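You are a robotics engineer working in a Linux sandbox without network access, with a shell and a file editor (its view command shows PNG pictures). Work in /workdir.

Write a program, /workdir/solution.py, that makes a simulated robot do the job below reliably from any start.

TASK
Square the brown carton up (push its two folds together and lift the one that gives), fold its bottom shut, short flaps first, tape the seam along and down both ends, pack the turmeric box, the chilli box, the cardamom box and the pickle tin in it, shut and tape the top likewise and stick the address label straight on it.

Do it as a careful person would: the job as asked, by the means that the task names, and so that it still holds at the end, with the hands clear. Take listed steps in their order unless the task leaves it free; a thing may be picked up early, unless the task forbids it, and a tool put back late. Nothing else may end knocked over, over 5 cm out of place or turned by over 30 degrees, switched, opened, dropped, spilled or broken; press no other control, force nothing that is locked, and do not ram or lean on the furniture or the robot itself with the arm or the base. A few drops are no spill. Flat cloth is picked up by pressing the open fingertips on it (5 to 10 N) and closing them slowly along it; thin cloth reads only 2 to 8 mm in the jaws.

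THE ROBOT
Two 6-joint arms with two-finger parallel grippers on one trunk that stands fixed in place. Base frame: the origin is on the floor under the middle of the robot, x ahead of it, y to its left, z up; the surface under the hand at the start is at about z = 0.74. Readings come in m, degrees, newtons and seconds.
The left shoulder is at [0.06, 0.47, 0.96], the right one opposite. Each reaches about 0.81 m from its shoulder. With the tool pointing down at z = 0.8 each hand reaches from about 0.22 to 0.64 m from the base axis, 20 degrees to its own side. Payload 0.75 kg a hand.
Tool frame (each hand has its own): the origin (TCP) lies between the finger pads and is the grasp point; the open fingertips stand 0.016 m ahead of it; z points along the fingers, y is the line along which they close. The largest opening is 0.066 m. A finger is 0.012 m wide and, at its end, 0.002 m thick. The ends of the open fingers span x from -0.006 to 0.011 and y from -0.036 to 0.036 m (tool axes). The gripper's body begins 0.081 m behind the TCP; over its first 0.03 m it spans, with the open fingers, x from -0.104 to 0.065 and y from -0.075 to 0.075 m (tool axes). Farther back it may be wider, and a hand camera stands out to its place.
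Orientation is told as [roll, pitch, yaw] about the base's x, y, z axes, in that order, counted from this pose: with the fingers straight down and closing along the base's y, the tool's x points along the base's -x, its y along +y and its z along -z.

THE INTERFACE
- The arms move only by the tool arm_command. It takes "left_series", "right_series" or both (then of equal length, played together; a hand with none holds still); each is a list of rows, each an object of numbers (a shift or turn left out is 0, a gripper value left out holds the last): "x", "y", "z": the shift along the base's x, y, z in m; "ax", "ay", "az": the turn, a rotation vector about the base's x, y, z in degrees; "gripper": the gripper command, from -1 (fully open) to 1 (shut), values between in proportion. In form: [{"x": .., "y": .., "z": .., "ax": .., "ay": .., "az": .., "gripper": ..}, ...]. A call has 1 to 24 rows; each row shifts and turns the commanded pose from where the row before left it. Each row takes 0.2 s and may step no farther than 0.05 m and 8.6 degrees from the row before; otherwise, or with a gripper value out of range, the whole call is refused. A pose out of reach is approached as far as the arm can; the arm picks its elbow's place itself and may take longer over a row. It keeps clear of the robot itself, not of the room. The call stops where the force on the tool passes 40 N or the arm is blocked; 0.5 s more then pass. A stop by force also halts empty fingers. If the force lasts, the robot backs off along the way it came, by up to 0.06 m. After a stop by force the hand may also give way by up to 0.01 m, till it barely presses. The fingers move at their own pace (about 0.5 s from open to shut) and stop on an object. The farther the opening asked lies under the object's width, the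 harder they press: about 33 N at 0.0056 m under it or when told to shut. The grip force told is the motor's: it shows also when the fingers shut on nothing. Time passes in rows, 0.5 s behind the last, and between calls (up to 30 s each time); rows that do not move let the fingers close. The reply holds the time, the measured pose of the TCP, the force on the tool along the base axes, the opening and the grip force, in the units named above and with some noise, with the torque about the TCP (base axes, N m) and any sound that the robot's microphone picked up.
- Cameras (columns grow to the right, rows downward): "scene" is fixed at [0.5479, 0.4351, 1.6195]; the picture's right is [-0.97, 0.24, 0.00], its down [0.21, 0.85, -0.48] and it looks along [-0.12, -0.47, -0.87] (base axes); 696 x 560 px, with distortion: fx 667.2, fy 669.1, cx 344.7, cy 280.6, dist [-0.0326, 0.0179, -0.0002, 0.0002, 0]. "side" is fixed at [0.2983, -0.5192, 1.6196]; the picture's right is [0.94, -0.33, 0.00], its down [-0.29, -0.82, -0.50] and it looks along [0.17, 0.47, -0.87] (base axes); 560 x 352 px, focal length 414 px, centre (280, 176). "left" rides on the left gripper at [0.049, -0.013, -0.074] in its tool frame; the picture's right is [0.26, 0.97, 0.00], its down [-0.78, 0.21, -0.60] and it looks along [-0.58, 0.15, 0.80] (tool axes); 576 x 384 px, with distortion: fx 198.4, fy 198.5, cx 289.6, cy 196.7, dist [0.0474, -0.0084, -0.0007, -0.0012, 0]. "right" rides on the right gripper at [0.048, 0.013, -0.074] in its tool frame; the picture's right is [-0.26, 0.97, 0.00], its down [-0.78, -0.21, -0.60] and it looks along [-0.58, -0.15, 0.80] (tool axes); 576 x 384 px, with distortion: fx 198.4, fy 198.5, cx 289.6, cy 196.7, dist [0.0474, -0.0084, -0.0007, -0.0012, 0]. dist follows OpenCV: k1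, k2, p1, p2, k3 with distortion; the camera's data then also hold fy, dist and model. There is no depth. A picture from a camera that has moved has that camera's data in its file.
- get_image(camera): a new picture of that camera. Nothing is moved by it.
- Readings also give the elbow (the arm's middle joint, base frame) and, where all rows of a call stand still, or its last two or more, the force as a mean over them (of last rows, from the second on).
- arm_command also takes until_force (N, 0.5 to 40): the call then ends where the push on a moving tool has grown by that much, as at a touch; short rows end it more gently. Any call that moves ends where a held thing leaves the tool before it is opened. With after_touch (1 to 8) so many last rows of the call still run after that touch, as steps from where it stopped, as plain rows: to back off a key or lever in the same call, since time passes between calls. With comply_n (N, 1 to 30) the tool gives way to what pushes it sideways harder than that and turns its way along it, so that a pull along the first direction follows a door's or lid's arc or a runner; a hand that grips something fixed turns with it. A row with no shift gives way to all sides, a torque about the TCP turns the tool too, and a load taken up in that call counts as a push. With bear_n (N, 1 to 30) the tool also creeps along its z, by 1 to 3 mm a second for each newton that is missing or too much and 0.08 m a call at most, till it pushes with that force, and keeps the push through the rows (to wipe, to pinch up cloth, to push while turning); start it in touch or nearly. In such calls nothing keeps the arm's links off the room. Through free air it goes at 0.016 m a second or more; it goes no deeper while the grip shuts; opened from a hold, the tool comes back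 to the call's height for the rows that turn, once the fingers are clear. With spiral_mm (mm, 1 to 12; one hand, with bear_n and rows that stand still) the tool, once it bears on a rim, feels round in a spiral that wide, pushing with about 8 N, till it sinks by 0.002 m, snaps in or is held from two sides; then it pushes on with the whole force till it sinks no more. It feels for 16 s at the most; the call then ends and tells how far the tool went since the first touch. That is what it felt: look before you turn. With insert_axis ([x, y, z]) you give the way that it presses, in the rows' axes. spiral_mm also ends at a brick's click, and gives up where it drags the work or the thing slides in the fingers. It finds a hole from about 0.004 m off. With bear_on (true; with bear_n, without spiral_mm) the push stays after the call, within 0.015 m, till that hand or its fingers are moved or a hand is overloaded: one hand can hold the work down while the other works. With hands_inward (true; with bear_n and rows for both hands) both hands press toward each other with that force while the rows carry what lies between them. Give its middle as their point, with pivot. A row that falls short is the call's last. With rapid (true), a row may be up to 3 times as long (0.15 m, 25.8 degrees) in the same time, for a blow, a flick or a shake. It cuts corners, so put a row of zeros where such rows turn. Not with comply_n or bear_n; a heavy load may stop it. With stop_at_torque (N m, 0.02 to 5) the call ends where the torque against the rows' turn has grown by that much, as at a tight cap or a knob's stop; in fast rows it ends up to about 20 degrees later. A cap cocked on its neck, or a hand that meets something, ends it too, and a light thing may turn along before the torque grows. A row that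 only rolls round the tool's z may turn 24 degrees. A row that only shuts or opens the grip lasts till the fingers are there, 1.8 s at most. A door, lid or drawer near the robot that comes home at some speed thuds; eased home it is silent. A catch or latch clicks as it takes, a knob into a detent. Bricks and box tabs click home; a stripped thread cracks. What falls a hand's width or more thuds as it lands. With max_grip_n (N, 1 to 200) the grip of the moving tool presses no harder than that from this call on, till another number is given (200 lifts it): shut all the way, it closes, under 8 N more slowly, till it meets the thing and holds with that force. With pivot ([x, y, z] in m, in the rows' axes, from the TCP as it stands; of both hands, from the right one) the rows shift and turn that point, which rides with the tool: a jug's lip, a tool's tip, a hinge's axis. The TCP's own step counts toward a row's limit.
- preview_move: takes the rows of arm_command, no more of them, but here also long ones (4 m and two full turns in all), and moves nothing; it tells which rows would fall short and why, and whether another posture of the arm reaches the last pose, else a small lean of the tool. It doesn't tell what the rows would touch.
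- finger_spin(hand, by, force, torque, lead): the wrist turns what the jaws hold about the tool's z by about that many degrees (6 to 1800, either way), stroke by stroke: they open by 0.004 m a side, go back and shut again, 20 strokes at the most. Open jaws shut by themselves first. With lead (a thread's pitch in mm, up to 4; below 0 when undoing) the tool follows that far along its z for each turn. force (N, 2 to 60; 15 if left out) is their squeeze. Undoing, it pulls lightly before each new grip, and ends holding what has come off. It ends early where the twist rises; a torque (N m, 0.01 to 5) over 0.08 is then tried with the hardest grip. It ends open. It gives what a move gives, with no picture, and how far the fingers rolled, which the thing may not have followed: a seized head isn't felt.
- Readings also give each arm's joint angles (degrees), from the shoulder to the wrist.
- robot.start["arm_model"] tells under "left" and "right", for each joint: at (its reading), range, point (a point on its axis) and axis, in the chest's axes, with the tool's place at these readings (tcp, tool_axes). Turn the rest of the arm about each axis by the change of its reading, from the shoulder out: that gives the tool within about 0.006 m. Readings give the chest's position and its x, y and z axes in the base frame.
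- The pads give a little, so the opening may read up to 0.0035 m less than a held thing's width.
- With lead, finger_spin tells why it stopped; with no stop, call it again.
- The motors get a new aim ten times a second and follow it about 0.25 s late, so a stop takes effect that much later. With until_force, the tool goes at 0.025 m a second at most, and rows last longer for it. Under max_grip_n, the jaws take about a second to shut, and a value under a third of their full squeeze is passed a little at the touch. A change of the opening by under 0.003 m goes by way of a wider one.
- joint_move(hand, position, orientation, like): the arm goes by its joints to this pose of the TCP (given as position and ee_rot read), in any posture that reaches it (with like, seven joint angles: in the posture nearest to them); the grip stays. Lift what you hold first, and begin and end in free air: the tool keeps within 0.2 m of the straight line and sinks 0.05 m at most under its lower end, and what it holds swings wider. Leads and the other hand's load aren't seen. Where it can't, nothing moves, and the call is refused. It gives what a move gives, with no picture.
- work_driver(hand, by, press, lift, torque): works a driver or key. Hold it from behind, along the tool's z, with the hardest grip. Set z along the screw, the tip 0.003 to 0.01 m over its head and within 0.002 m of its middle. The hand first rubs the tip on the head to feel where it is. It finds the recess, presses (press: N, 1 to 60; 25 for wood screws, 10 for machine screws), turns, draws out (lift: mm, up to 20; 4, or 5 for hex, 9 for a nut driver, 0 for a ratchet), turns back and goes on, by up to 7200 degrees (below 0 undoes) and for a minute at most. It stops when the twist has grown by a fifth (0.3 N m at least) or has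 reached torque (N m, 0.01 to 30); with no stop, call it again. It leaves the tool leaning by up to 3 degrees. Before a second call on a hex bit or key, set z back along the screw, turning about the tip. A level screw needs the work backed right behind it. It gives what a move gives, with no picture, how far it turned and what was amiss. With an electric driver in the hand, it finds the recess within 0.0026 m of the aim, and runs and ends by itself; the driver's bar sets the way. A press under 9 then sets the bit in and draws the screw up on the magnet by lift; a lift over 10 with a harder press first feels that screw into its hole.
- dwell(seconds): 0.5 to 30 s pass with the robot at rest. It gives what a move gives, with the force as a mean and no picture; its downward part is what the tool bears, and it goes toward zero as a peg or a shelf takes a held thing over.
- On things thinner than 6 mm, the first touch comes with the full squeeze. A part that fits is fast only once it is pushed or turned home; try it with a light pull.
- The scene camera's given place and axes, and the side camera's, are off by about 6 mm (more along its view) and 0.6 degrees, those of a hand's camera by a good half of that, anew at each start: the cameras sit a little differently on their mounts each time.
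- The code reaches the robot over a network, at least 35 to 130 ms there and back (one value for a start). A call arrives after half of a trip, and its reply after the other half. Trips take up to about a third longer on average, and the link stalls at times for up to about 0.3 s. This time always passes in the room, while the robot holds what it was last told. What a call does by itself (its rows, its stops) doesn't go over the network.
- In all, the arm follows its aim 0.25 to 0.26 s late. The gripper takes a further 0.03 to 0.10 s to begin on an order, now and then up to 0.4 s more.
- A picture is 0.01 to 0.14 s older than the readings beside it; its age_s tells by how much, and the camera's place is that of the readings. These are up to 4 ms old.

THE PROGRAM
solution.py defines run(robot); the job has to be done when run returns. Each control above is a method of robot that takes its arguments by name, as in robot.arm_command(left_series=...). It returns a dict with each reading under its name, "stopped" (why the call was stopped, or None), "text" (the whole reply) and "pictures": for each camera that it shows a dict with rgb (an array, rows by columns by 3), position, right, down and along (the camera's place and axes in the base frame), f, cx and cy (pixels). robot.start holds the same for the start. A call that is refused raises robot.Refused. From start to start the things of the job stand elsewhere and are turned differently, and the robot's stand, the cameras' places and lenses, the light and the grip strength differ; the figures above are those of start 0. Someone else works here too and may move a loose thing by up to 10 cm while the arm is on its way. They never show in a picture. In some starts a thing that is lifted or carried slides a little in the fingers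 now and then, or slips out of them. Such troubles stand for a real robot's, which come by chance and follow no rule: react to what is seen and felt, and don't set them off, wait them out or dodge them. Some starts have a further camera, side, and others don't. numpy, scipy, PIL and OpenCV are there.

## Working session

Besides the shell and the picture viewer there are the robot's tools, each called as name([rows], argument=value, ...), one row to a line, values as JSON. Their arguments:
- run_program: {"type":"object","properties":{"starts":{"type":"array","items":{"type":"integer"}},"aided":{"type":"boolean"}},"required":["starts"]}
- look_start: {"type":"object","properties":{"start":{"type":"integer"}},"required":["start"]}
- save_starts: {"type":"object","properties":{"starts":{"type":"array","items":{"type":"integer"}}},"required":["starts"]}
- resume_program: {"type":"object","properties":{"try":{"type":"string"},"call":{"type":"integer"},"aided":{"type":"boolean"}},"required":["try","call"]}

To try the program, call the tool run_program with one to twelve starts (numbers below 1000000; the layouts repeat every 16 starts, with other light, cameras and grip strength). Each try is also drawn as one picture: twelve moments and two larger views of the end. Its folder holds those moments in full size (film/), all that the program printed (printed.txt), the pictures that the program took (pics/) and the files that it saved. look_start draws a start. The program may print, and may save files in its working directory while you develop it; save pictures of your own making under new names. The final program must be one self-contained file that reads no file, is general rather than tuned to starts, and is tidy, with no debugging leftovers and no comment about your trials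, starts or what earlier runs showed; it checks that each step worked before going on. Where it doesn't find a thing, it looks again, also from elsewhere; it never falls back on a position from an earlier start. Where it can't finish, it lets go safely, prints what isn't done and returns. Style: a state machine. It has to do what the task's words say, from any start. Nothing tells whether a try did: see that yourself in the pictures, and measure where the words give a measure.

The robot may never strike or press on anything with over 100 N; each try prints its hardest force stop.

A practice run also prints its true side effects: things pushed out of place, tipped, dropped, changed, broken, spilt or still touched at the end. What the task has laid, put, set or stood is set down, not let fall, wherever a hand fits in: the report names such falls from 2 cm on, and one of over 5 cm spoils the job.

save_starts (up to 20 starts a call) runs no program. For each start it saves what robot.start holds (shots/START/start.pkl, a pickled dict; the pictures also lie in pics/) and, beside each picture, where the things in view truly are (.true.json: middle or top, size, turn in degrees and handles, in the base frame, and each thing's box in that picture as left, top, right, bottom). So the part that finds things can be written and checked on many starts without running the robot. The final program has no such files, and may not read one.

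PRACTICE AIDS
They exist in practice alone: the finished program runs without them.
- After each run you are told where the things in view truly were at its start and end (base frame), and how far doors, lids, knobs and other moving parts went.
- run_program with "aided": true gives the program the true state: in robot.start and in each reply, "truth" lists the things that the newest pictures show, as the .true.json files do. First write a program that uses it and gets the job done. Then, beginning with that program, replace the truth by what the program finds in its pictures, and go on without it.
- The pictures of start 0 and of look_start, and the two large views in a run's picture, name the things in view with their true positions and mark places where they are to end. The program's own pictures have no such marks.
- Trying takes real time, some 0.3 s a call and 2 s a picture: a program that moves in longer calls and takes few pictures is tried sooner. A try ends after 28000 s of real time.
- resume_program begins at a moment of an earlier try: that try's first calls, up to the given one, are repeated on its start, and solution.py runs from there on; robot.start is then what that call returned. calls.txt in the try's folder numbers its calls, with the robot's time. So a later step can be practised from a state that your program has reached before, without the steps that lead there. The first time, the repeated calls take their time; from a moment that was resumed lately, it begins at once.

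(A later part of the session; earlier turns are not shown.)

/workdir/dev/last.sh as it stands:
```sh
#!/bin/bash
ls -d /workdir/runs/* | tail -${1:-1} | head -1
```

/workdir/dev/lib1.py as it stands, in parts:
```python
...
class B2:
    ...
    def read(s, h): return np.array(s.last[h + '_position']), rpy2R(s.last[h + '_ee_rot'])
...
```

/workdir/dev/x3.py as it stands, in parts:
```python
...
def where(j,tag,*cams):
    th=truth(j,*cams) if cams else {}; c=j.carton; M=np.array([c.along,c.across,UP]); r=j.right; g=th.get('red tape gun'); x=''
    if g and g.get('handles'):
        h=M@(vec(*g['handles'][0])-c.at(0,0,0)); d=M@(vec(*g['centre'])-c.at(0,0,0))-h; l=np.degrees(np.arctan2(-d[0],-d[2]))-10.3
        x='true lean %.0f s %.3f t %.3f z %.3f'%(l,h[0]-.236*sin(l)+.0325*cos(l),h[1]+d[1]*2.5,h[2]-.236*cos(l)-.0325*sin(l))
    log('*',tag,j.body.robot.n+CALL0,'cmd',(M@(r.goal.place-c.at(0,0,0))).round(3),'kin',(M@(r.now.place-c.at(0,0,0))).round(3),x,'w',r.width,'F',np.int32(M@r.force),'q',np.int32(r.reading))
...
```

```bash
cd /workdir && cat dev/shim.py dev/b.sh dev/lg.sh dev/x1.py dev/x3.py
```

```text
# ======================= DEV ONLY
import pickle, base64, json, time, traceback, sys
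np.set_printoptions(precision=4, suppress=True, linewidth=170)
LOG = open('log.txt', 'w')
def log(*a): print(*a, file=LOG); LOG.flush()
class Rec:
    def __init__(s, r): s._r = r; s.start = r.start; s.Refused = r.Refused; s.n = 0; s.truth = {}; s.last = r.start
    def __getattr__(s, n):
        def f(**k):
            t0 = s.last.get('t', 0); o = getattr(s._r, n)(**k); s.n += 1
            if 'left_position' in o: s.last = o
            rows = len(k.get('left_series') or k.get('right_series') or [])
            if o.get('stopped') or (rows and o['t'] - t0 < .2 * rows): log('  !!', n, s.n, o.get('t'), str(o.get('stopped'))[:150], '|', '' if o.get('stopped') else o['text'][-350:].replace('\n', ' '))
            if n == 'joint_move': log('  jm', np.int32(k['like']), np.int32(o[k['hand'] + '_joint angles']), round(o['t'] - t0, 1))
            for kk in o:
                if 'sound' in kk or 'hear' in kk: log('  sound', s.n, o[kk])
            for t in o.get('truth') or []: s.truth[t['name']] = t
            return o
        return f
def show(job, tag=''):
    for a in job.body.arms:
        g, n = a.goal, a.now
        log(' ', tag, a.name[0], n.place.round(3), 'e', np.int32(np.round((n.place - g.place) * 1000)), np.int32(np.round(rotvec(n.axes @ g.axes.T))), 'F', np.int32(a.force), 'q', np.int32(a.reading), 'w', a.width)
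def truth(job, *cams):
    r = job.body.robot; r.truth = {}
    for c in cams or ('scene',): r.get_image(camera=c)
    return r.truth
def note(job, tag, *cams):
    s = ''; th = {}
    if cams and LOOKS:
        th = truth(job, *cams)
        for n in sorted(th):
            if 'now' in th[n] and ('wall' not in n or 'left' in n) and abs(th[n]['now']) > 2: s += ' %s=%d' % (''.join(w[0] for w in n.split()[2:]), th[n]['now'])
        for n in th:
            if n == 'brown carton' or 'tape' in n: s += ' | %s %s y%s t%s' % (n[-6:], th[n].get('centre'), th[n].get('yaw'), th[n].get('tilt'))
    log('*', tag, 'call', job.body.robot.n + CALL0, 't', job.body.time, s); show(job); return th
Job.note = note
LOOKS = True; CALL0 = 0
def checkpoint(job, name):
    r = job.body.robot; job.body.robot = None
    pickle.dump((r.n + CALL0, job, {k: v for k, v in r.last.items() if k not in ('pictures', 'truth')}), open('ck_%s.pkl' % name, 'wb')); job.body.robot = r
    log('== checkpoint', name, 'call', r.n + CALL0, 't', job.body.time)
class _U(pickle.Unpickler):
    def find_class(s, m, n): return globals()[n] if n in globals() and not m.startswith(('numpy', 'builtins', 'collections', 'scipy')) else super().find_class(m, n)
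def begin(robot):
    """gives (job, name of the checkpoint resumed or None)"""
    global CALL0
    import io, types
    m = types.ModuleType(__name__); m.__dict__.update(globals()); sys.modules.setdefault(__name__, m); sys.modules[__name__].__dict__.update(globals())
    robot = Rec(robot)
    if 'left_position' not in robot.start: robot.start = robot.last = robot.dwell(seconds=.5)
    if robot.start['t'] > 1:
        best = min(((_U(io.BytesIO(base64.b64decode(v))).load(), k) for k, v in RESUME.items()), key=lambda a: abs(a[0][1].body.time - robot.start['t']))
        (CALL0, job, _), name = best; job.body.robot = robot; job.body.take(robot.start)
        return job, name
    return Job(robot), None
def true_carton(job, upright=False):
    th = note(job, 'see', 'side'); W = {k: th.get('brown carton' + k) for k in ('', ' back wall', ' left wall', ' right wall')}
    if not all(W.values()): th = dict(th, **truth(job, 'scene')); W = {k: th.get('brown carton' + k) for k in W}
    assert W['']['tilt'] > 45 or 'DRY' in globals(), 'carton is flat'
    if W['']['tilt'] == 0: job.carton = job.carton or Carton(.47, -.09, -10, .74, upright); return
    P = {k: vec(*v['centre']) for k, v in W.items() if v}
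    mid = (P[''] + P[' back wall']) / 2 if ' back wall' in P else (P[' left wall'] + P[' right wall']) / 2
    yaw = wrap(W['']['yaw'] + 90, 180); job.carton = Carton(mid[0], mid[1], yaw, .74, upright, 90 + wrap(bearing(mid - P['']) - yaw, 180))
    log('  carton', mid, yaw, job.carton.corner)
def true_gun_in_hand(job):
    th = note(job, 'gun', 'right'); g = th.get('red tape gun')
    if not g: return
    a = job.right; _, _, tcp, R = a.chain(a.reading + a.offset); G = about_z(g['yaw']) @ about_y(g['tilt']); old = job.gun_in_hand.at(Gun.ROLLER)
    job.gun_in_hand = Gun(R.T @ (vec(*g['handles'][0]) - tcp), R.T @ G); log('  roller', old, job.gun_in_hand.at(Gun.ROLLER))
OFF0 = {'right': vec(-1.1, -0.2, 0.9, 3.5, -2.7, -3.6), 'left': vec(1.5, -0.8, 1.3, -2.1, -3.7, -2.2)}
#!/bin/bash
# b.sh exp [run:checkpoint ...] : builds solution.py = src + shim + exp (+ embedded checkpoints), dry-runs each entry
cd /workdir; X=$1; shift; cat src/*.py dev/shim.py $X > solution.py
python3 - "$@" >> solution.py <<'P'
import sys,glob,base64
print('RESUME =',{a.split(':')[1]+'@'+a.split(':')[0]:base64.b64encode(open(glob.glob('/workdir/runs/'+a.split(':')[0]+'*/ck_'+a.split(':')[1]+'.pkl')[0],'rb').read()).decode() for a in sys.argv[1:] if a!='0'})
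P
[ -n "$NODRY" ] || for a in "${@:-0}"; do python3 dev/dry2.py $a 2>&1 | tail -6; done; date
#!/bin/bash
R=$(/workdir/dev/last.sh); date; echo $R; cat $R/log.txt; ls $R/pics | grep png | sed 's/.png//' | tr '\n' ' '; tail -1 $R/calls.txt
Job.see_gun_in_hand = true_gun_in_hand
def square(j):
    b=j.body; G=lambda p,R=None,o=None: Goal(None if p is None else vec(*p),R,o)
    X=0.446; yA=0.035; RL=lambda a: leaning(-LEFT,a)
    b.move(left=[G([.313,yA+0.012,0.86],RL(0),.05),G([.313,yA+0.012,0.79])])
    b.correct(j.left)
    b.move(left=[G([.313,yA+0.012,0.75]),G([.313,yA+0.2,0.75]),G([.313,yA+0.18,0.83]),G([X,yA+0.012,0.81],RL(8)),G([X,yA+0.012,0.75]),G([X,yA+0.2,0.75]),G([X-.015,yA+0.016,0.79],RL(18))],step=.02)
    j.flat=Flat(.436,-.205,0,.74); j.square_up()
def where(j,tag,*cams):
    th=truth(j,*cams) if cams else {}; c=j.carton; M=np.array([c.along,c.across,UP]); r=j.right; g=th.get('red tape gun'); x=''
    if g and g.get('handles'):
        h=M@(vec(*g['handles'][0])-c.at(0,0,0)); d=M@(vec(*g['centre'])-c.at(0,0,0))-h; l=np.degrees(np.arctan2(-d[0],-d[2]))-10.3
        x='true lean %.0f s %.3f t %.3f z %.3f'%(l,h[0]-.236*sin(l)+.0325*cos(l),h[1]+d[1]*2.5,h[2]-.236*cos(l)-.0325*sin(l))
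    log('*',tag,j.body.robot.n+CALL0,'cmd',(M@(r.goal.place-c.at(0,0,0))).round(3),'kin',(M@(r.now.place-c.at(0,0,0))).round(3),x,'w',r.width,'F',np.int32(M@r.force),'q',np.int32(r.reading))
def tape(j):
    true_carton(j); j.carton.flaps[:]=90
    b,c=j.body,j.carton; R=j.roller
    top=.006+.012-.007; e=.124+.012-.016
    A=[R(-.165,-.045,12),R(-e,-.045,12),R(-e,0,12),R(-.118,.012,12),R(-.105,top,12),R(-.04,top,12),R(.03,top,12),R(.125,top,15)]
    b.approach(j.right,A)
    b.move(right=A[1],step=.005); where(j,'wall','side')
    b.move(right=A[2],step=.005); where(j,'up')
    b.move(right=A[3:5],step=.005); where(j,'edge')
    b.move(right=A[5:7],step=.008); where(j,'top2','side')
    hold=leaning(-heading(c.yaw+58),62)
    b.move(left=[Goal(c.at(.085,0,.03)),Goal(c.at(.09,.07,.04),hold,.01)]); b.correct(j.left)
    b.move(left=[Goal(c.at(.06,.062,.02)),Goal(c.at(.06,.062,-.008))],step=.01)
    b.move(right=A[7],step=.008); where(j,'top3')
def cut(j):
    b,c=j.body,j.carton; R=j.roller
    for g in ((.15,.011,15),(.175,.008,18),(.172,-.015,26),(.15,-.04,34),(.13,-.05,36),(.128,-.07,36),(.13,-.07,28),(.132,-.07,20),(.135,-.07,12),(.17,-.065,12)):
        b.move(right=R(*g),step=.005); where(j,g,'scene')
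    b.move(right=R(.18,.05,20),step=.01); where(j,'away','scene','side')
    b.move(left=j.left.back(.1)); b.rest(j.left); b.move(right=R(.1,.07,15)); j.note('free','scene')
def run(robot):
    j,ck=begin(robot); ck=ck and ck.split('@')[0]
    if not ck:
        for a in j.body.arms: a.offset=OFF0[a.name]; j.body.start_afresh(a)
        j.gun=Gun(vec(.366,-.539,.769),about_z(10))
    def place(j): true_carton(j); j.shift_carton(.42,-.17,20); true_carton(j)
    steps=[('stood',square),('placed',place),('short',Job.fold_short_flaps),('held',Job.fold_long_flaps),('gun',Job.take_gun),('top',tape),('cut',cut)]
    for n,f in steps[[s[0] for s in steps].index(ck)+1 if ck else 0:]:
        f(j); j.body.move(right=Goal()); checkpoint(j,n)
Job.see_gun_in_hand = true_gun_in_hand
def square(j):
    b=j.body; G=lambda p,R=None,o=None: Goal(None if p is None else vec(*p),R,o)
    X=0.446; yA=0.035; RL=lambda a: leaning(-LEFT,a)
    b.move(left=[G([.313,yA+0.012,0.86],RL(0),.05),G([.313,yA+0.012,0.79])])
    b.correct(j.left)
    b.move(left=[G([.313,yA+0.012,0.75]),G([.313,yA+0.2,0.75]),G([.313,yA+0.18,0.83]),G([X,yA+0.012,0.81],RL(8)),G([X,yA+0.012,0.75]),G([X,yA+0.2,0.75]),G([X-.015,yA+0.016,0.79],RL(18))],step=.02)
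    j.flat=Flat(.436,-.205,0,.74); j.square_up()
def where(j,tag,*cams):
    th=truth(j,*cams) if cams else {}; c=j.carton; M=np.array([c.along,c.across,UP]); r=j.right; g=th.get('red tape gun'); x=''
    if g and g.get('handles'):
        h=M@(vec(*g['handles'][0])-c.at(0,0,0)); d=M@(vec(*g['centre'])-c.at(0,0,0))-h; l=np.degrees(np.arctan2(-d[0],-d[2]))-10.3
        x='true lean %.0f s %.3f t %.3f z %.3f'%(l,h[0]-.236*sin(l)+.0325*cos(l),h[1]+d[1]*2.5,h[2]-.236*cos(l)-.0325*sin(l))
    log('*',tag,j.body.robot.n+CALL0,'cmd',(M@(r.goal.place-c.at(0,0,0))).round(3),'kin',(M@(r.now.place-c.at(0,0,0))).round(3),x,'w',r.width,'F',np.int32(M@r.force),'q',np.int32(r.reading))
def tape(j):
    true_carton(j); j.carton.flaps[:]=90
    b,c=j.body,j.carton; R=j.roller
    for l in (-12,-25,-40,-55):
        b.approach(j.right,[R(-.165,-.05,l),R(-.12,-.05,l),R(-.12,-.02,l)])
        b.move(right=R(-.12,-.05,l),step=.005); where(j,l,'side')
        b.move(right=R(-.12,-.015,l),step=.005); snd=b.robot.last.get('sound') or b.robot.last.get('sounds'); where(j,'up','side')
        if 'rip' in b.robot.last['text']: break
    b.move(right=[R(-.12,0,l),R(-.118,.012,l),R(-.1,.011,l)],step=.005); where(j,'edge','side')
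def cut(j): pass
def run(robot):
    j,ck=begin(robot); ck=ck and ck.split('@')[0]
    if not ck:
        for a in j.body.arms: a.offset=OFF0[a.name]; j.body.start_afresh(a)
        j.gun=Gun(vec(.366,-.539,.769),about_z(10))
    def place(j): true_carton(j); j.shift_carton(.42,-.17,20); true_carton(j)
    steps=[('stood',square),('placed',place),('short',Job.fold_short_flaps),('held',Job.fold_long_flaps),('gun',Job.take_gun),('top',tape),('cut',cut)]
    for n,f in steps[[s[0] for s in steps].index(ck)+1 if ck else 0:]:
        f(j); j.body.move(right=Goal()); checkpoint(j,n)
```

```bash
cd /workdir && cat runs/035*/log.txt; ls runs/035*/ runs/035*/pics; cat dev/dry2.py; cat dev/mont.py; cat dev/cam.py
```

```text
* see call 101 t 183.9  bbf=87 fbf=89 lbf=89 lw=90 rbf=101 | carton [0.327, -0.198, 0.876] y-70.0 t90 | pe gun [0.457, -0.509, 0.904] y10.0 t24
   l [ 0.402 -0.093  0.934] e [ 9  3 23] [-3 -2  1] F [ 3  0 11] q [ 54  36  69  19  34 -22] w 0.0652
   r [ 0.594 -0.535  0.849] e [-2 -1 -6] [0 1 0] F [ 0  0 -9] q [-11   0 118   3  52 -22] w 0.0218
  carton [ 0.4085 -0.1675  0.876 ] 20.0 90.51751410265291
* wall call 108 t 196.9  bbf=88 fbf=90 lbf=90 lw=90 rbf=101 | carton [0.327, -0.198, 0.876] y-70.0 t90 | pe gun [0.457, -0.311, 1.021] y-63.0 t92
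   l [ 0.402 -0.093  0.934] e [ 9  3 23] [-3 -2  1] F [ 1  0 11] q [ 54  36  69  19  34 -22] w 0.0652
   r [ 0.45  -0.295  0.872] e [  1 -14  -6] [-2  0  0] F [-4 -8 -6] q [  35  -11  117  -48   31 -137] w 0.0218
      roller stz [-0.134 -0.004 -0.051] [[0.441, -0.276, 1.107]]
* up call 109 t 199.3 
   l [ 0.402 -0.093  0.934] e [ 9  4 23] [-3 -2  1] F [ 0  0 12] q [ 54  36  69  19  34 -22] w 0.0652
   r [ 0.453 -0.294  0.918] e [  3 -13  -5] [-2  0  0] F [  2  -1 -10] q [  35  -13  110  -40   37 -146] w 0.0218
      roller stz [-0.134 -0.001 -0.005] None
  sound 10 rip
* edge call 110 t 201.1 
   l [ 0.401 -0.093  0.934] e [ 9  4 23] [-3 -2  1] F [ 2  0 11] q [ 54  36  69  19  34 -22] w 0.0652
   r [ 0.455 -0.283  0.935] e [ 11 -17   1] [-2 -1  0] F [-3 -8 -3] q [  37  -12  107  -41   40 -146] w 0.0218
      roller stz [-0.125  0.005  0.012] None
  sound 11 rip, rip
* top2 call 112 t 205.3  bbf=90 fbf=90 lbf=90 lw=90 rbf=101 | carton [0.327, -0.198, 0.876] y-70.0 t90 | pe gun [0.409, -0.169, 1.09] y-66.0 t90
   l [ 0.401 -0.093  0.934] e [ 8  3 23] [-3 -2  1] F [ 1  0 12] q [ 54  36  69  19  34 -22] w 0.0651
   r [ 0.406 -0.144  0.937] e [ 8 -5  3] [-2 -1  1] F [-2 -7 -1] q [  60    0   93  -54   56 -125] w 0.0239
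      roller stz [0.022 0.006 0.014] [[0.388, -0.122, 1.17]]
  sound 16 rip, rip
* top3 call 116 t 213.9 
   l [ 0.448 -0.092  0.936] e [ 1 -3 21] [-2 -1  0] F [ 2 -1 11] q [ 39  52  49  68  61 -87] w 0.01
   r [ 0.376 -0.054  0.938] e [11 -4  4] [-1 -2  0] F [-2 -8 -1] q [  71   15   73  -57   69 -122] w 0.0236
      roller stz [0.117 0.009 0.015] None
== checkpoint top call 117 t 214.7
  sound 18 rip
* over call 119 t 217.6  bbf=90 fbf=90 lbf=90 lw=90 rbf=101 | carton [0.326, -0.194, 0.876] y-70.0 t90 | pe gun [0.348, -0.002, 1.078] y-66.0 t90
   l [ 0.447 -0.092  0.936] e [ 1 -3 21] [-2 -1  0] F [ 0  0 11] q [ 39  52  49  68  61 -87] w 0.01
   r [ 0.37  -0.019  0.923] e [16 -2 20] [-1 -4  2] F [ -2 -11   6] q [  80   36   48  -65   83 -133] w 0.0247
      roller stz [ 0.153  0.014 -0.   ] [[0.316, 0.068, 1.134]]
  sound 20 rip
* wall call 121 t 220.4  bbf=90 fbf=90 lbf=90 lw=90 rbf=101 | carton [0.326, -0.194, 0.876] y-70.0 t90 | pe gun [0.349, -0.015, 1.064] y-68.0 t84
   l [ 0.446 -0.093  0.936] e [ 0 -4 21] [-2 -1  0] F [-1  0 10] q [ 39  52  49  68  61 -87] w 0.01
   r [ 0.379 -0.047  0.906] e [14  0 28] [-2 -4  4] F [ 1 13 13] q [  80   34   57  -69   81 -131] w 0.0263
      roller stz [ 0.123  0.013 -0.017] [[0.315, 0.064, 1.103]]
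  sound 22 rip
* down call 124 t 222.1  bbf=90 fbf=90 lbf=90 lw=90 rbf=101 | carton [0.326, -0.194, 0.876] y-70.0 t90 | pe gun [0.352, -0.019, 1.049] y-70.0 t81
   l [ 0.446 -0.093  0.936] e [ 0 -4 21] [-2 -1  0] F [ 0  0 11] q [ 39  52  49  68  61 -87] w 0.0101
   r [ 0.386 -0.053  0.888] e [21 -6 35] [-4 -5  4] F [ 1  7 19] q [  80   35   62  -72   80 -129] w 0.031
      roller stz [ 0.115  0.018 -0.035] [[0.317, 0.066, 1.075]]
* 28 call 126 t 223.2  bbf=90 fbf=90 lbf=90 lw=90 rbf=101 | carton [0.326, -0.194, 0.876] y-70.0 t90 | pe gun [0.36, -0.04, 1.063] y-69.0 t81
   l [ 0.446 -0.093  0.936] e [ 0 -4 21] [-2 -1  0] F [-1  1 11] q [ 39  52  49  68  61 -87] w 0.01
   r [ 0.386 -0.049  0.896] e [22 -4 43] [-3 -6  4] F [ 0 11 17] q [  78   27   70  -69   74 -122] w 0.0315
      roller stz [ 0.119  0.019 -0.027] [[0.326, 0.04, 1.101]]
* 20 call 128 t 224.2  bbf=90 fbf=90 lbf=90 lw=90 rbf=101 | carton [0.33, -0.193, 0.876] y-70.0 t90 | pe gun [0.368, -0.059, 1.073] y-67.0 t83
   l [ 0.446 -0.093  0.936] e [ 0 -4 21] [-2 -1  0] F [ 0  0 11] q [ 39  52  49  68  61 -87] w 0.01
   r [ 0.39  -0.044  0.905] e [27 -2 52] [-2 -8  4] F [ 0  8 23] q [  75   19   78  -69   67 -116] w 0.032
      roller stz [ 0.122  0.025 -0.018] [[0.334, 0.015, 1.123]]
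  sound 29 rip
* 12 call 130 t 225.3  bbf=90 btf=7 fbf=90 lbf=93 lw=90 rbf=101 | carton [0.338, -0.19, 0.876] y-70.0 t90 | pe gun [0.379, -0.077, 1.08] y-64.0 t86
   l [ 0.446 -0.093  0.935] e [ 0 -4 20] [-2 -1  0] F [ 0  0 10] q [ 39  52  49  68  61 -87] w 0.01
   r [ 0.396 -0.039  0.915] e [34  2 62] [-1 -9  5] F [ 0  9 29] q [  72   12   85  -68   59 -110] w 0.0321
      roller stz [ 0.125  0.032 -0.008] [[0.346, -0.011, 1.14]]
* out call 132 t 227.5  bbf=90 btf=8 fbf=90 lbf=95 lw=90 rbf=101 | carton [0.34, -0.189, 0.876] y-70.0 t90 | pe gun [0.383, -0.061, 1.075] y-69.0 t84
   l [ 0.446 -0.093  0.935] e [ 0 -4 20] [-2 -1  0] F [ 0  0 11] q [ 39  52  49  68  61 -87] w 0.0101
   r [ 0.401 -0.028  0.907] e [ 51 -20  49] [-4 -9  2] F [ 0 -9 20] q [  73   18   77  -67   64 -113] w 0.0342
      roller stz [ 0.134  0.041 -0.016] [[0.353, 0.011, 1.129]]
  sound 33 rip, snap
* away call 135 t 230.6  bbf=90 fbf=90 lbf=94 lw=90 rbf=101 | carton [0.326, -0.194, 0.876] y-70.0 t90 | pe gun [0.336, 0.001, 1.109] y-88.0 t84
   l [ 0.444 -0.095  0.936] e [-2 -5 21] [-2 -1  0] F [ 0 -1 11] q [ 40  52  49  69  61 -87] w 0.01
   r [0.351 0.003 0.964] e [ 4  1 -9] [-2 -1  1] F [ -3 -18 -12] q [  77   35   36  -56   86 -137] w 0.0219
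      roller stz [0.18  0.004 0.041] [[0.329, 0.049, 1.191]]
== checkpoint cut call 136 t 231.5
runs/035_start0/:
calls.txt
ck_cut.pkl
ck_top.pkl
film
film.png
log.txt
pics
printed.txt
solution.py

runs/035_start0/pics:
128_side.json
128_side.png
129_scene.json
129_scene.png
136_side.json
136_side.png
141_side.json
141_side.png
149_scene.json
149_scene.png
151_scene.json
151_scene.png
153_scene.json
153_scene.png
154_left.json
154_left.png
156_scene.json
156_scene.png
158_scene.json
158_scene.png
160_scene.json
160_scene.png
162_scene.json
162_scene.png
164_scene.json
164_scene.png
165_side.json
165_side.png
import sys,os,pickle,numpy as np,json,glob,types
os.makedirs('/tmp/dry',exist_ok=True); os.chdir('/tmp/dry')
M=types.ModuleType('solution'); sys.modules['solution']=M; exec(compile(open('/workdir/solution.py').read(),'/workdir/solution.py','exec'),M.__dict__)
class Fake:
    class Refused(Exception): pass
    def __init__(s):
        s.start=pickle.load(open('/workdir/shots/%s/start.pkl'%os.environ.get('ST',0),'rb'))
        if sys.argv[1]!='0':
            r,c=sys.argv[1].split(':'); n,_,last=M._U(open(glob.glob(f'/workdir/runs/{r}*/ck_{c}.pkl')[0],'rb')).load(); s.start.update(last); print('resume',sys.argv[1],'call',n)
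        s.L=dict(s.start); s.A={h:M.Arm(h) for h in ('left','right')}; s.q={h:np.delete(s.start[h+'_joint angles'],2) for h in s.A}
        for a in s.A.values(): a.point=np.zeros(3); a.LOW=a.LOW-4; a.HIGH=a.HIGH+4
        s.c={h:s.A[h].pose(s.q[h]) for h in s.A}
    def arm_command(s,**k):
        for h,a in s.A.items():
            for r in k.get(h+'_series',[]):
                s.c[h]=M.Goal(s.c[h].place+[r.get(x,0) for x in 'xyz'],M.turn([r.get('a'+x,0) for x in 'xyz'])@s.c[h].axes)
                s.q[h]=min(a.postures(s.c[h]),key=lambda q:abs(q-s.q[h]).sum())
                if 'gripper' in r: s.L[h+'_gripper_width']=round((1-r['gripper'])*.033,4)
            s.L[h+'_joint angles']=list(np.insert(s.q[h],2,0))
        s.L['t']=round(s.L['t']+.2*len(k.get('left_series') or k.get('right_series'))+.8,1); s.L['stopped']=None
        return dict(s.L)
    def joint_move(s,hand,like,**k):
        s.q[hand]=np.delete(like,2); s.c[hand]=s.A[hand].pose(s.q[hand]); s.L[hand+'_joint angles']=like; s.L['t']+=2; return dict(s.L)
    def dwell(s,**k): return dict(s.L)
    def get_image(s,**k): return {'pictures':s.start.get('pictures'),'truth':json.load(open('/workdir/shots/%s/pics/000_scene.true.json'%os.environ.get('ST',0)))['things']}
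M.DRY=True; F=Fake(); M.run(F); print('dry ok, t',F.L['t'])
#!/usr/bin/env python3
"""mont.py out cols scale files...  (file[:x0,y0,x1,y1])"""
import sys,cv2,numpy as np,os
out,cols,sc=sys.argv[1],int(sys.argv[2]),float(sys.argv[3])
ims=[]
for f in sys.argv[4:]:
    crop=None
    if ':' in f: f,c=f.split(':'); crop=list(map(int,c.split(',')))
    im=cv2.imread(f)
    if crop: im=im[crop[1]:crop[3],crop[0]:crop[2]]
    im=cv2.resize(im,None,fx=sc,fy=sc,interpolation=cv2.INTER_CUBIC if sc>1 else cv2.INTER_AREA)
    g=float(os.environ.get('G',0.8))
    im=(255*(im/255.)**g).astype(np.uint8)
    cv2.putText(im,os.path.basename(f)[:-4],(4,14),0,0.5,(0,255,255),1)
    ims.append(im)
H=max(i.shape[0] for i in ims);W=max(i.shape[1] for i in ims)
rows=(len(ims)+cols-1)//cols
M=np.zeros((rows*H,cols*W,3),np.uint8)
for k,i in enumerate(ims): M[k//cols*H:k//cols*H+i.shape[0],k%cols*W:k%cols*W+i.shape[1]]=i
cv2.imwrite(out,M); print(M.shape)
import numpy as np, cv2, json, pickle
class Cam:
    def __init__(s, d):
        s.p=np.array(d['position'],float); s.R=np.array([d['right'],d['down'],d['along']],float)
        s.K=np.array([[d['f'],0,d['cx']],[0,d.get('fy',d['f']),d['cy']],[0,0,1]]); s.d=np.array(d.get('dist',[0]*5),float); s.rgb=d.get('rgb')
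    def proj(s,P):
        P=np.asarray(P,float); Q=(P.reshape(-1,3)-s.p)@s.R.T
        x,y=Q[:,0]/Q[:,2],Q[:,1]/Q[:,2]; r2=x*x+y*y; k1,k2,p1,p2,k3=s.d
        f=1+k1*r2+k2*r2**2+k3*r2**3
        u=np.c_[(x*f+2*p1*x*y+p2*(r2+2*x*x))*s.K[0,0]+s.K[0,2],(y*f+p1*(r2+2*y*y)+2*p2*x*y)*s.K[1,1]+s.K[1,2]]
        u[(Q[:,2]<=0)|(r2>4.5)]=-1000
        return u.reshape(P.shape[:-1]+(2,))
    def ray(s,uv):
        n=cv2.undistortPoints(np.array(uv,float).reshape(-1,1,2),s.K,s.d).reshape(-1,2)
        return np.c_[n,np.ones(len(n))]@s.R
    def onz(s,uv,z):
        r=s.ray(uv); return s.p+r*((z-s.p[2])/r[:,2])[:,None]
    def top(s,z,x0=0.1,x1=0.9,y0=-0.8,y1=0.5,res=0.001):
        X,Y=np.meshgrid(np.arange(x1,x0,-res),np.arange(y1,y0,-res),indexing='ij')
        u=s.proj(np.dstack([X,Y,X*0+z])).astype(np.float32)
        return cv2.remap(s.rgb,u[...,0],u[...,1],cv2.INTER_CUBIC)
def load(f):
    f=f.replace('.png','').replace('.json','')
    d=json.load(open(f+'.json')); d['rgb']=cv2.imread(f+'.png')[:,:,::-1].copy(); return Cam(d)
_G={}
def lib():
    if not _G:
        import os; c=os.getcwd(); os.chdir('/tmp'); exec(open('/workdir/dev/lib0.py').read()+open('/workdir/dev/lib1.py').read(),_G); os.chdir(c)
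    return _G
def loadh(f,st=0):
    G=lib(); c=load(f); h='left' if 'left' in f.split('/')[-1] else 'right'
    S=pickle.load(open('/workdir/shots/%d/start.pkl'%st,'rb')); c0=Cam(S['pictures'][h]); p0=np.array(S[h+'_position']); R0=G['rpy2R'](S[h+'_ee_rot'])
    mp=R0.T@(c0.p-p0); mR=c0.R@R0
    R=c.R.T@mR; p=c.p-R@mp
    qs=[G['ik'](h,p,R,fl) for fl in (0,1)]; q=min(qs,key=lambda q:abs(q[3]))
    p,R=G['fk'](h,q+G['OFF'][h]); c.p=p+R@mp; c.R=mR@R.T; return c
```

View /workdir/start0/pics/000_scene.png

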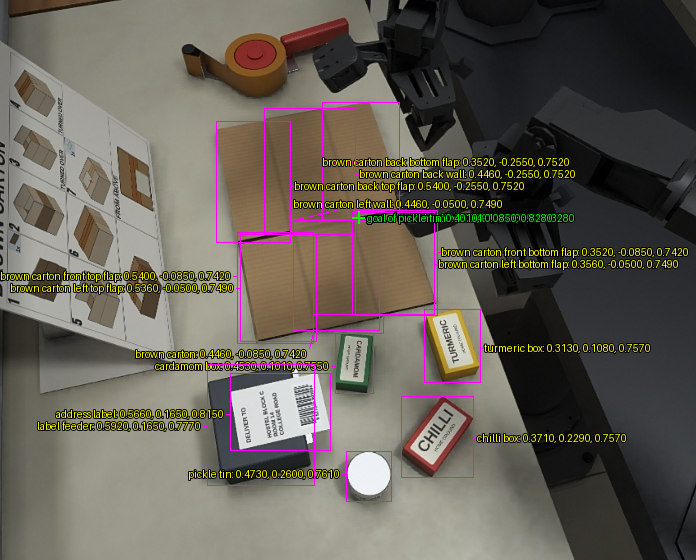

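```bash
cd /workdir && python3 - <<'E'
s=open('dev/x3.py').read()
s=s.replace("snd=b.robot.last.get('sound') or b.robot.last.get('sounds'); where(j,'up','side')\n        if 'rip' in b.robot.last['text']: break","snd=str([v for k,v in b.robot.last.items() if 'sound' in k]); where(j,'up','side')\n        if 'rip' in snd: break")
open('dev/x3.py','w').write(s)
E
grep -n snd dev/x3.py; dev/b.sh dev/x3.py 034:gun; python3 dev/mont.py v/a.png 2 2.5 runs/035*/pics/128_side.png:150,30,450,300 runs/035*/pics/136_side.png:150,30,450,300 start0/pics/000_side.png:250,150,550,352 shots/0/pics/000_scene.png:150,0,450,200 2>&1 | tail -1
```

```text
21:        b.move(right=R(-.12,-.015,l),step=.005); snd=str([v for k,v in b.robot.last.items() if 'sound' in k]); where(j,'up','side')
22:        if 'rip' in snd: break
resume 034:gun call 100
dry ok, t 223.7
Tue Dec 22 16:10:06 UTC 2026
TypeError: 'NoneType' object is not subscriptable
```

resume_program(try="034_start0", call=100, aided=true)

```text
start 0: the program ran to its end; ended at 222 s after 34 calls; force stops 0; side effects: pa carton back bottom is still touched; pa carton front bottom is still touched; pa gun is still touched; picture: runs/036_start0/film.png
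truly, at the start (base frame, m): brown carton middle [0.446, -0.085, 0.742], turned -90.0 degrees; turmeric box middle [0.313, 0.108, 0.757], turned -90.0 degrees; brown carton inside top [0.401, -0.085, 0.828], turned -90.0 degrees; chilli box middle [0.371, 0.229, 0.757], turned -142.0 degrees; cardamom box middle [0.453, 0.101, 0.755], turned 70.0 degrees; pickle tin middle [0.473, 0.26, 0.761], turned 174.0 degrees; address label middle [0.566, 0.165, 0.815], turned -90.0 degrees; brown carton left bottom flap middle [0.356, -0.05, 0.749], turned to 0.0 degrees (shut 90.0, open 0.0); brown carton front bottom flap middle [0.352, -0.085, 0.742], turned to 0.0 degrees (shut 90.0, open 0.0); brown carton left wall middle [0.446, -0.05, 0.749], turned to 2.0 degrees (shut 90.0, open 0.0); brown carton back bottom flap middle [0.352, -0.255, 0.752], turned to 0.0 degrees (shut 90.0, open 0.0); brown carton back wall middle [0.446, -0.255, 0.752], turned to 178.0 degrees (shut 90.0, open 0.0); brown carton left top flap middle [0.536, -0.05, 0.749], turned to 0.0 degrees (shut 90.0, open 0.0); brown carton front top flap middle [0.54, -0.085, 0.742], turned to 0.0 degrees (shut 90.0, open 0.0); brown carton back top flap middle [0.54, -0.255, 0.752], turned to 0.0 degrees (shut 90.0, open 0.0); label feeder middle [0.592, 0.165, 0.777], turned -90.0 degrees
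truly, at the end (base frame, m): brown carton middle [0.327, -0.197, 0.876], turned -70.0 degrees; turmeric box middle [0.349, 0.232, 0.757], turned -24.0 degrees; brown carton inside top [0.408, -0.168, 0.921], turned -70.0 degrees; chilli box middle [0.366, 0.293, 0.757], turned 175.0 degrees; cardamom box middle [0.445, 0.253, 0.755], turned 73.0 degrees; pickle tin middle [0.48, 0.31, 0.761], turned 160.0 degrees; address label middle [0.566, 0.165, 0.815], turned -90.0 degrees; brown carton left bottom flap middle [0.382, -0.093, 0.923], turned to 90.0 degrees (shut 90.0, open 0.0); red tape gun middle [0.492, -0.398, 0.983], turned 107.0 degrees; brown carton left wall middle [0.367, -0.053, 0.876], turned to 90.5 degrees (shut 90.0, open 0.0); brown carton back bottom flap middle [0.449, -0.152, 0.928], turned to 88.9 degrees (shut 90.0, open 0.0); brown carton front bottom flap middle [0.367, -0.183, 0.927], turned to 90.3 degrees (shut 90.0, open 0.0); brown carton back wall middle [0.489, -0.137, 0.876], turned to 89.5 degrees (shut 90.0, open 0.0); brown carton right bottom flap middle [0.435, -0.242, 0.915], turned to 101.3 degrees (shut 90.0, open 0.0); brown carton left top flap middle [0.367, -0.052, 0.786], turned to -0.2 degrees (shut 90.0, open 0.0); brown carton back top flap middle [0.491, -0.136, 0.783], turned to -1.8 degrees (shut 90.0, open 0.0)
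truly, parts that move: brown carton left bottom flap turns from 90 (shut) to 0 (open) degrees: 0 at the start, 0 to 90 on the way, 90 at the end; brown carton front bottom flap turns from 90 (shut) to 0 (open) degrees: 0 at the start, 0 to 90.3 on the way, 90.3 at the end; brown carton left wall turns from 90 (shut) to 0 (open) degrees: 2 at the start, 2 to 90.5 on the way, 90.5 at the end; brown carton back bottom flap turns from 90 (shut) to 0 (open) degrees: 0 at the start, 0 to 88.9 on the way, 88.9 at the end; brown carton back wall turns from 90 (shut) to 0 (open) degrees: 178 at the start, 89.5 to 178 on the way, 89.5 at the end; brown carton left top flap turns from 90 (shut) to 0 (open) degrees: 0 at the start, -0.2 to 0 on the way, -0.2 at the end; brown carton front top flap turns from 90 (shut) to 0 (open) degrees: 0 at the start, 0 to 0 on the way, 0 at the end; brown carton back top flap turns from 90 (shut) to 0 (open) degrees: 0 at the start, -1.8 to 0 on the way, -1.8 at the end
```

```bash
cd /workdir && dev/lg.sh
```

```text
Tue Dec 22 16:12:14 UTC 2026
/workdir/runs/036_start0
* see call 101 t 183.9  bbf=87 fbf=89 lbf=89 lw=90 rbf=101 | carton [0.327, -0.198, 0.876] y-70.0 t90 | pe gun [0.457, -0.509, 0.904] y10.0 t24
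   l [ 0.402 -0.093  0.934] e [ 9  3 23] [-3 -2  1] F [ 3  0 11] q [ 54  36  69  19  34 -22] w 0.0652
   r [ 0.594 -0.535  0.849] e [-2 -1 -6] [0 1 0] F [ 0  0 -9] q [-11   0 118   3  52 -22] w 0.0218
  carton [ 0.4085 -0.1675  0.876 ] 20.0 90.51751410265291
* -12 108 cmd [-0.12 -0.   -0.05] kin [-0.134  0.002 -0.052] true lean -10 s -0.137 t 0.005 z -0.055 w 0.0218 F [-5  8 -3] q [  9 -11 120  40  24 144]
* up 110 cmd [-0.12  -0.    -0.015] kin [-0.133 -0.001 -0.021] true lean -9 s -0.137 t 0.002 z -0.024 w 0.0218 F [ -4   0 -10] q [  9 -13 115  30  30 154]
* -25 115 cmd [-0.12 -0.   -0.05] kin [-0.134  0.004 -0.047] true lean -23 s -0.135 t 0.007 z -0.051 w 0.0218 F [-7  9 -4] q [ -3  -6 120  66  37 122]
* up 117 cmd [-0.12  -0.    -0.015] kin [-0.134  0.004 -0.015] true lean -23 s -0.136 t 0.006 z -0.020 w 0.0218 F [ -3   1 -10] q [ -3  -8 116  58  40 132]
* -40 122 cmd [-0.12 -0.   -0.05] kin [-0.136 -0.    -0.048] true lean -38 s -0.136 t 0.003 z -0.053 w 0.0218 F [-11   6  -4] q [-13   3 119  78  52 115]
* up 124 cmd [-0.12   0.    -0.015] kin [-0.136  0.001 -0.017] true lean -37 s -0.136 t 0.003 z -0.023 w 0.0218 F [ -4   0 -11] q [-13   0 116  73  52 123]
  sound 25 rip
* -55 128 cmd [-0.12  0.   -0.05] kin [-0.138  0.002 -0.05 ] true lean -52 s -0.136 t 0.005 z -0.058 w 0.0218 F [-11   6  -7] q [-20  16 116  85  64 112]
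  sound 29 rip
* up 130 cmd [-0.12   0.    -0.015] kin [-0.137  0.002 -0.018] true lean -52 s -0.136 t 0.005 z -0.026 w 0.0218 F [ -4   0 -11] q [-20  12 115  82  64 118]
  sound 31 rip, rip
* edge 132 cmd [-0.1   -0.     0.011] kin [-0.125  0.009  0.022] true lean -53 s -0.119 t 0.009 z 0.015 w 0.0218 F [-11   6  -1] q [-18   6 115  82  63 125]
== checkpoint top call 133 t 221.6
== checkpoint cut call 134 t 222.4
129_side 130_scene 137_side 139_side 144_side 146_side 152_side 154_side 158_side 161_side 163_side 134 222.4 s arm_command
```

```bash
cd /workdir && R=runs/036_start0; python3 dev/mont.py v/a.png 3 3 $R/pics/{137,144,152,158,161,163}_side.png:200,90,400,280; ls $R/film
```

```text
(1140, 1800, 3)
00_183s.png
01_183s.png
02_184s.png
03_184s.png
04_194s.png
05_194s.png
06_205s.png
07_205s.png
08_218s.png
09_218s.png
10_222s.png
11_222s.png
```

View /workdir/v/a.png

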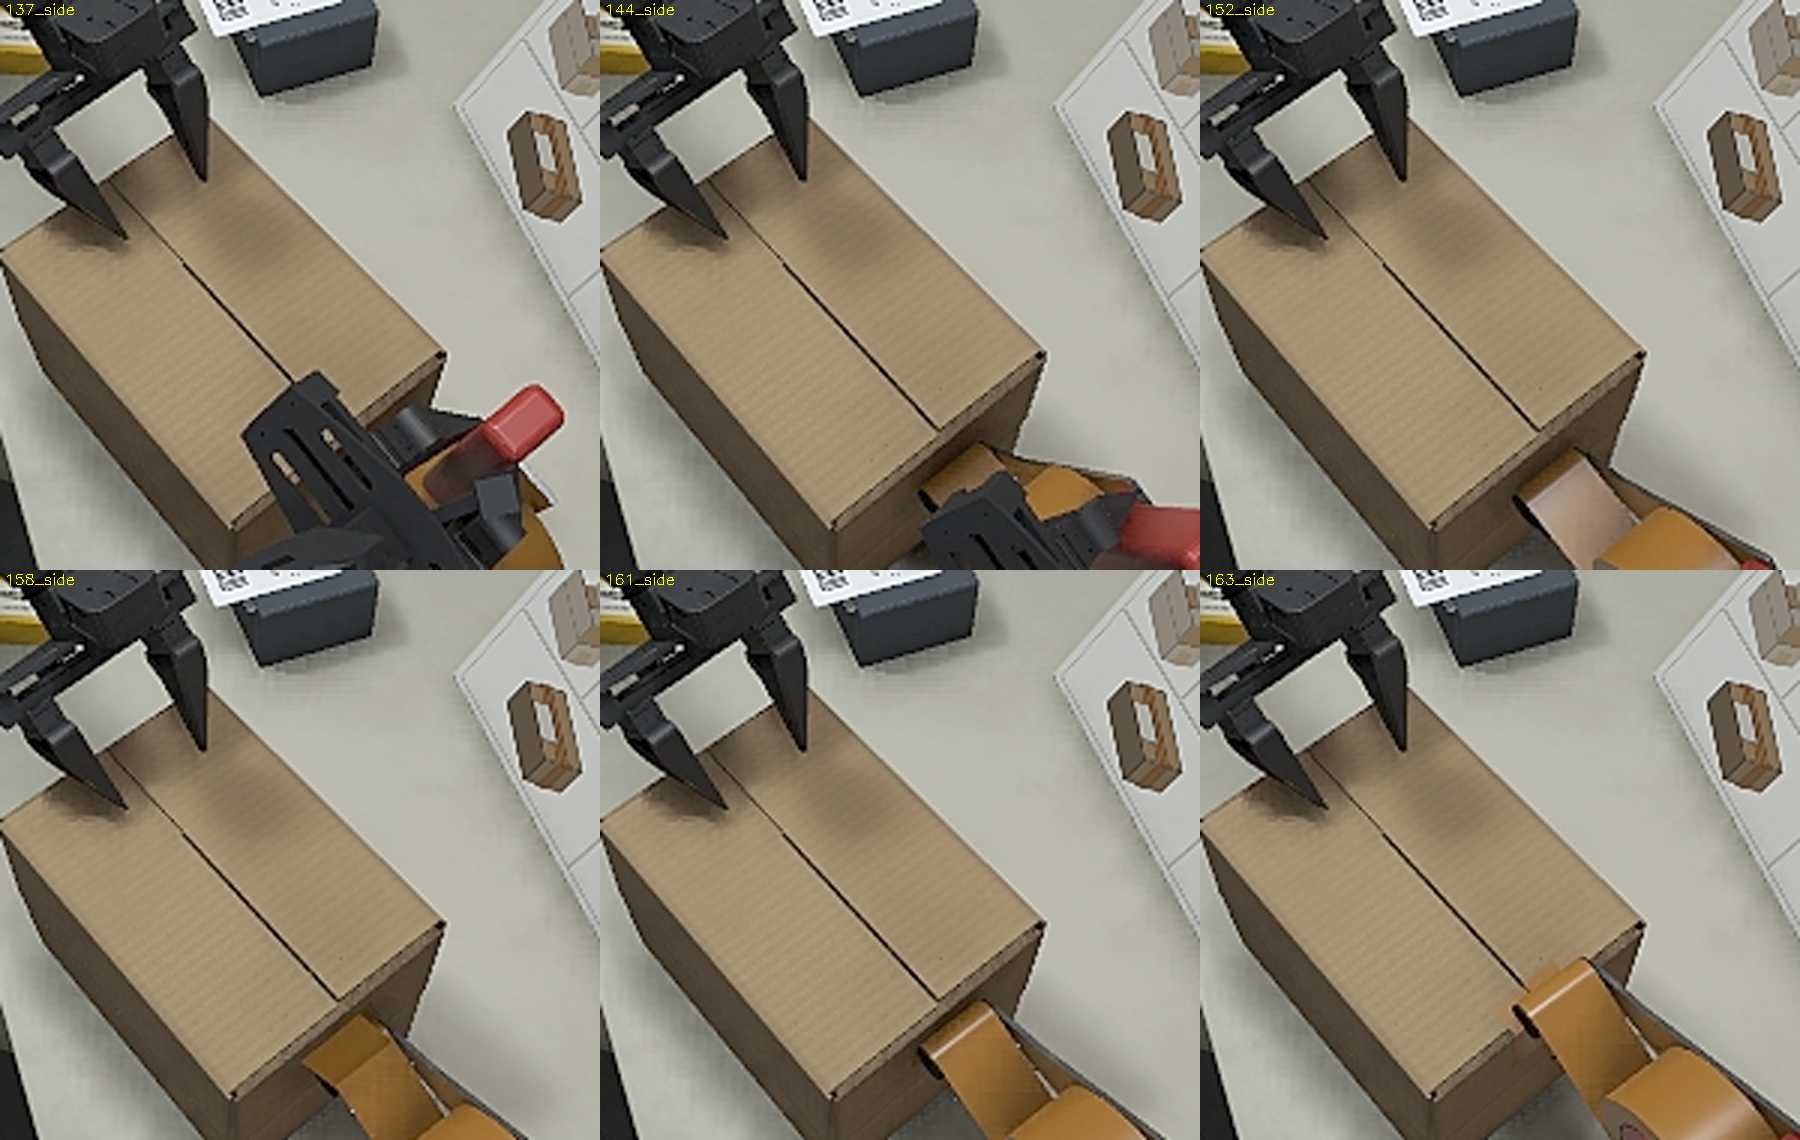

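```bash
cd /workdir; dev/b.sh dev/x1.py 034:gun
```

```text
resume 034:gun call 100
dry ok, t 246.1
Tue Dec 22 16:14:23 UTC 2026
```

resume_program(try="034_start0", call=100, aided=true)

```text
start 0: the program ran to its end; ended at 242 s after 45 calls; force stops 0; side effects: pa gun is still touched; picture: runs/037_start0/film.png
truly, at the start (base frame, m): brown carton middle [0.446, -0.085, 0.742], turned -90.0 degrees; turmeric box middle [0.313, 0.108, 0.757], turned -90.0 degrees; brown carton inside top [0.401, -0.085, 0.828], turned -90.0 degrees; chilli box middle [0.371, 0.229, 0.757], turned -142.0 degrees; cardamom box middle [0.453, 0.101, 0.755], turned 70.0 degrees; pickle tin middle [0.473, 0.26, 0.761], turned 174.0 degrees; address label middle [0.566, 0.165, 0.815], turned -90.0 degrees; brown carton left bottom flap middle [0.356, -0.05, 0.749], turned to 0.0 degrees (shut 90.0, open 0.0); brown carton front bottom flap middle [0.352, -0.085, 0.742], turned to 0.0 degrees (shut 90.0, open 0.0); brown carton left wall middle [0.446, -0.05, 0.749], turned to 2.0 degrees (shut 90.0, open 0.0); brown carton back bottom flap middle [0.352, -0.255, 0.752], turned to 0.0 degrees (shut 90.0, open 0.0); brown carton back wall middle [0.446, -0.255, 0.752], turned to 178.0 degrees (shut 90.0, open 0.0); brown carton left top flap middle [0.536, -0.05, 0.749], turned to 0.0 degrees (shut 90.0, open 0.0); brown carton front top flap middle [0.54, -0.085, 0.742], turned to 0.0 degrees (shut 90.0, open 0.0); brown carton back top flap middle [0.54, -0.255, 0.752], turned to 0.0 degrees (shut 90.0, open 0.0); label feeder middle [0.592, 0.165, 0.777], turned -90.0 degrees
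truly, at the end (base frame, m): brown carton middle [0.343, -0.217, 0.876], turned -66.0 degrees; turmeric box middle [0.349, 0.232, 0.757], turned -24.0 degrees; brown carton inside top [0.422, -0.182, 0.921], turned -66.0 degrees; chilli box middle [0.366, 0.293, 0.757], turned 175.0 degrees; cardamom box middle [0.445, 0.253, 0.755], turned 73.0 degrees; pickle tin middle [0.48, 0.31, 0.761], turned 160.0 degrees; address label middle [0.566, 0.165, 0.815], turned -90.0 degrees; red tape gun middle [0.373, -0.083, 1.132], turned -71.0 degrees; brown carton left bottom flap middle [0.391, -0.109, 0.923], turned to 90.0 degrees (shut 90.0, open 0.0); brown carton back bottom flap middle [0.462, -0.162, 0.927], turned to 90.3 degrees (shut 90.0, open 0.0); brown carton front bottom flap middle [0.383, -0.2, 0.927], turned to 90.1 degrees (shut 90.0, open 0.0); brown carton left wall middle [0.373, -0.07, 0.876], turned to 90.6 degrees (shut 90.0, open 0.0); brown carton right bottom flap middle [0.454, -0.254, 0.915], turned to 101.2 degrees (shut 90.0, open 0.0); brown carton back wall middle [0.501, -0.145, 0.876], turned to 89.4 degrees (shut 90.0, open 0.0); brown carton left top flap middle [0.373, -0.07, 0.787], turned to -0.2 degrees (shut 90.0, open 0.0); brown carton right wall middle [0.472, -0.292, 0.876], turned to 90.6 degrees (shut 90.0, open 0.0)
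truly, parts that move: brown carton left bottom flap turns from 90 (shut) to 0 (open) degrees: 0 at the start, 0 to 90 on the way, 90 at the end; brown carton front bottom flap turns from 90 (shut) to 0 (open) degrees: 0 at the start, 0 to 90.3 on the way, 90.1 at the end; brown carton left wall turns from 90 (shut) to 0 (open) degrees: 2 at the start, 2 to 90.6 on the way, 90.6 at the end; brown carton back bottom flap turns from 90 (shut) to 0 (open) degrees: 0 at the start, 0 to 90.3 on the way, 90.3 at the end; brown carton back wall turns from 90 (shut) to 0 (open) degrees: 178 at the start, 89.4 to 178 on the way, 89.4 at the end; brown carton left top flap turns from 90 (shut) to 0 (open) degrees: 0 at the start, -0.2 to 0 on the way, -0.2 at the end; brown carton front top flap turns from 90 (shut) to 0 (open) degrees: 0 at the start, 0 to 0 on the way, 0 at the end; brown carton back top flap turns from 90 (shut) to 0 (open) degrees: 0 at the start, -2 to 0.7 on the way, 0.7 at the end
```

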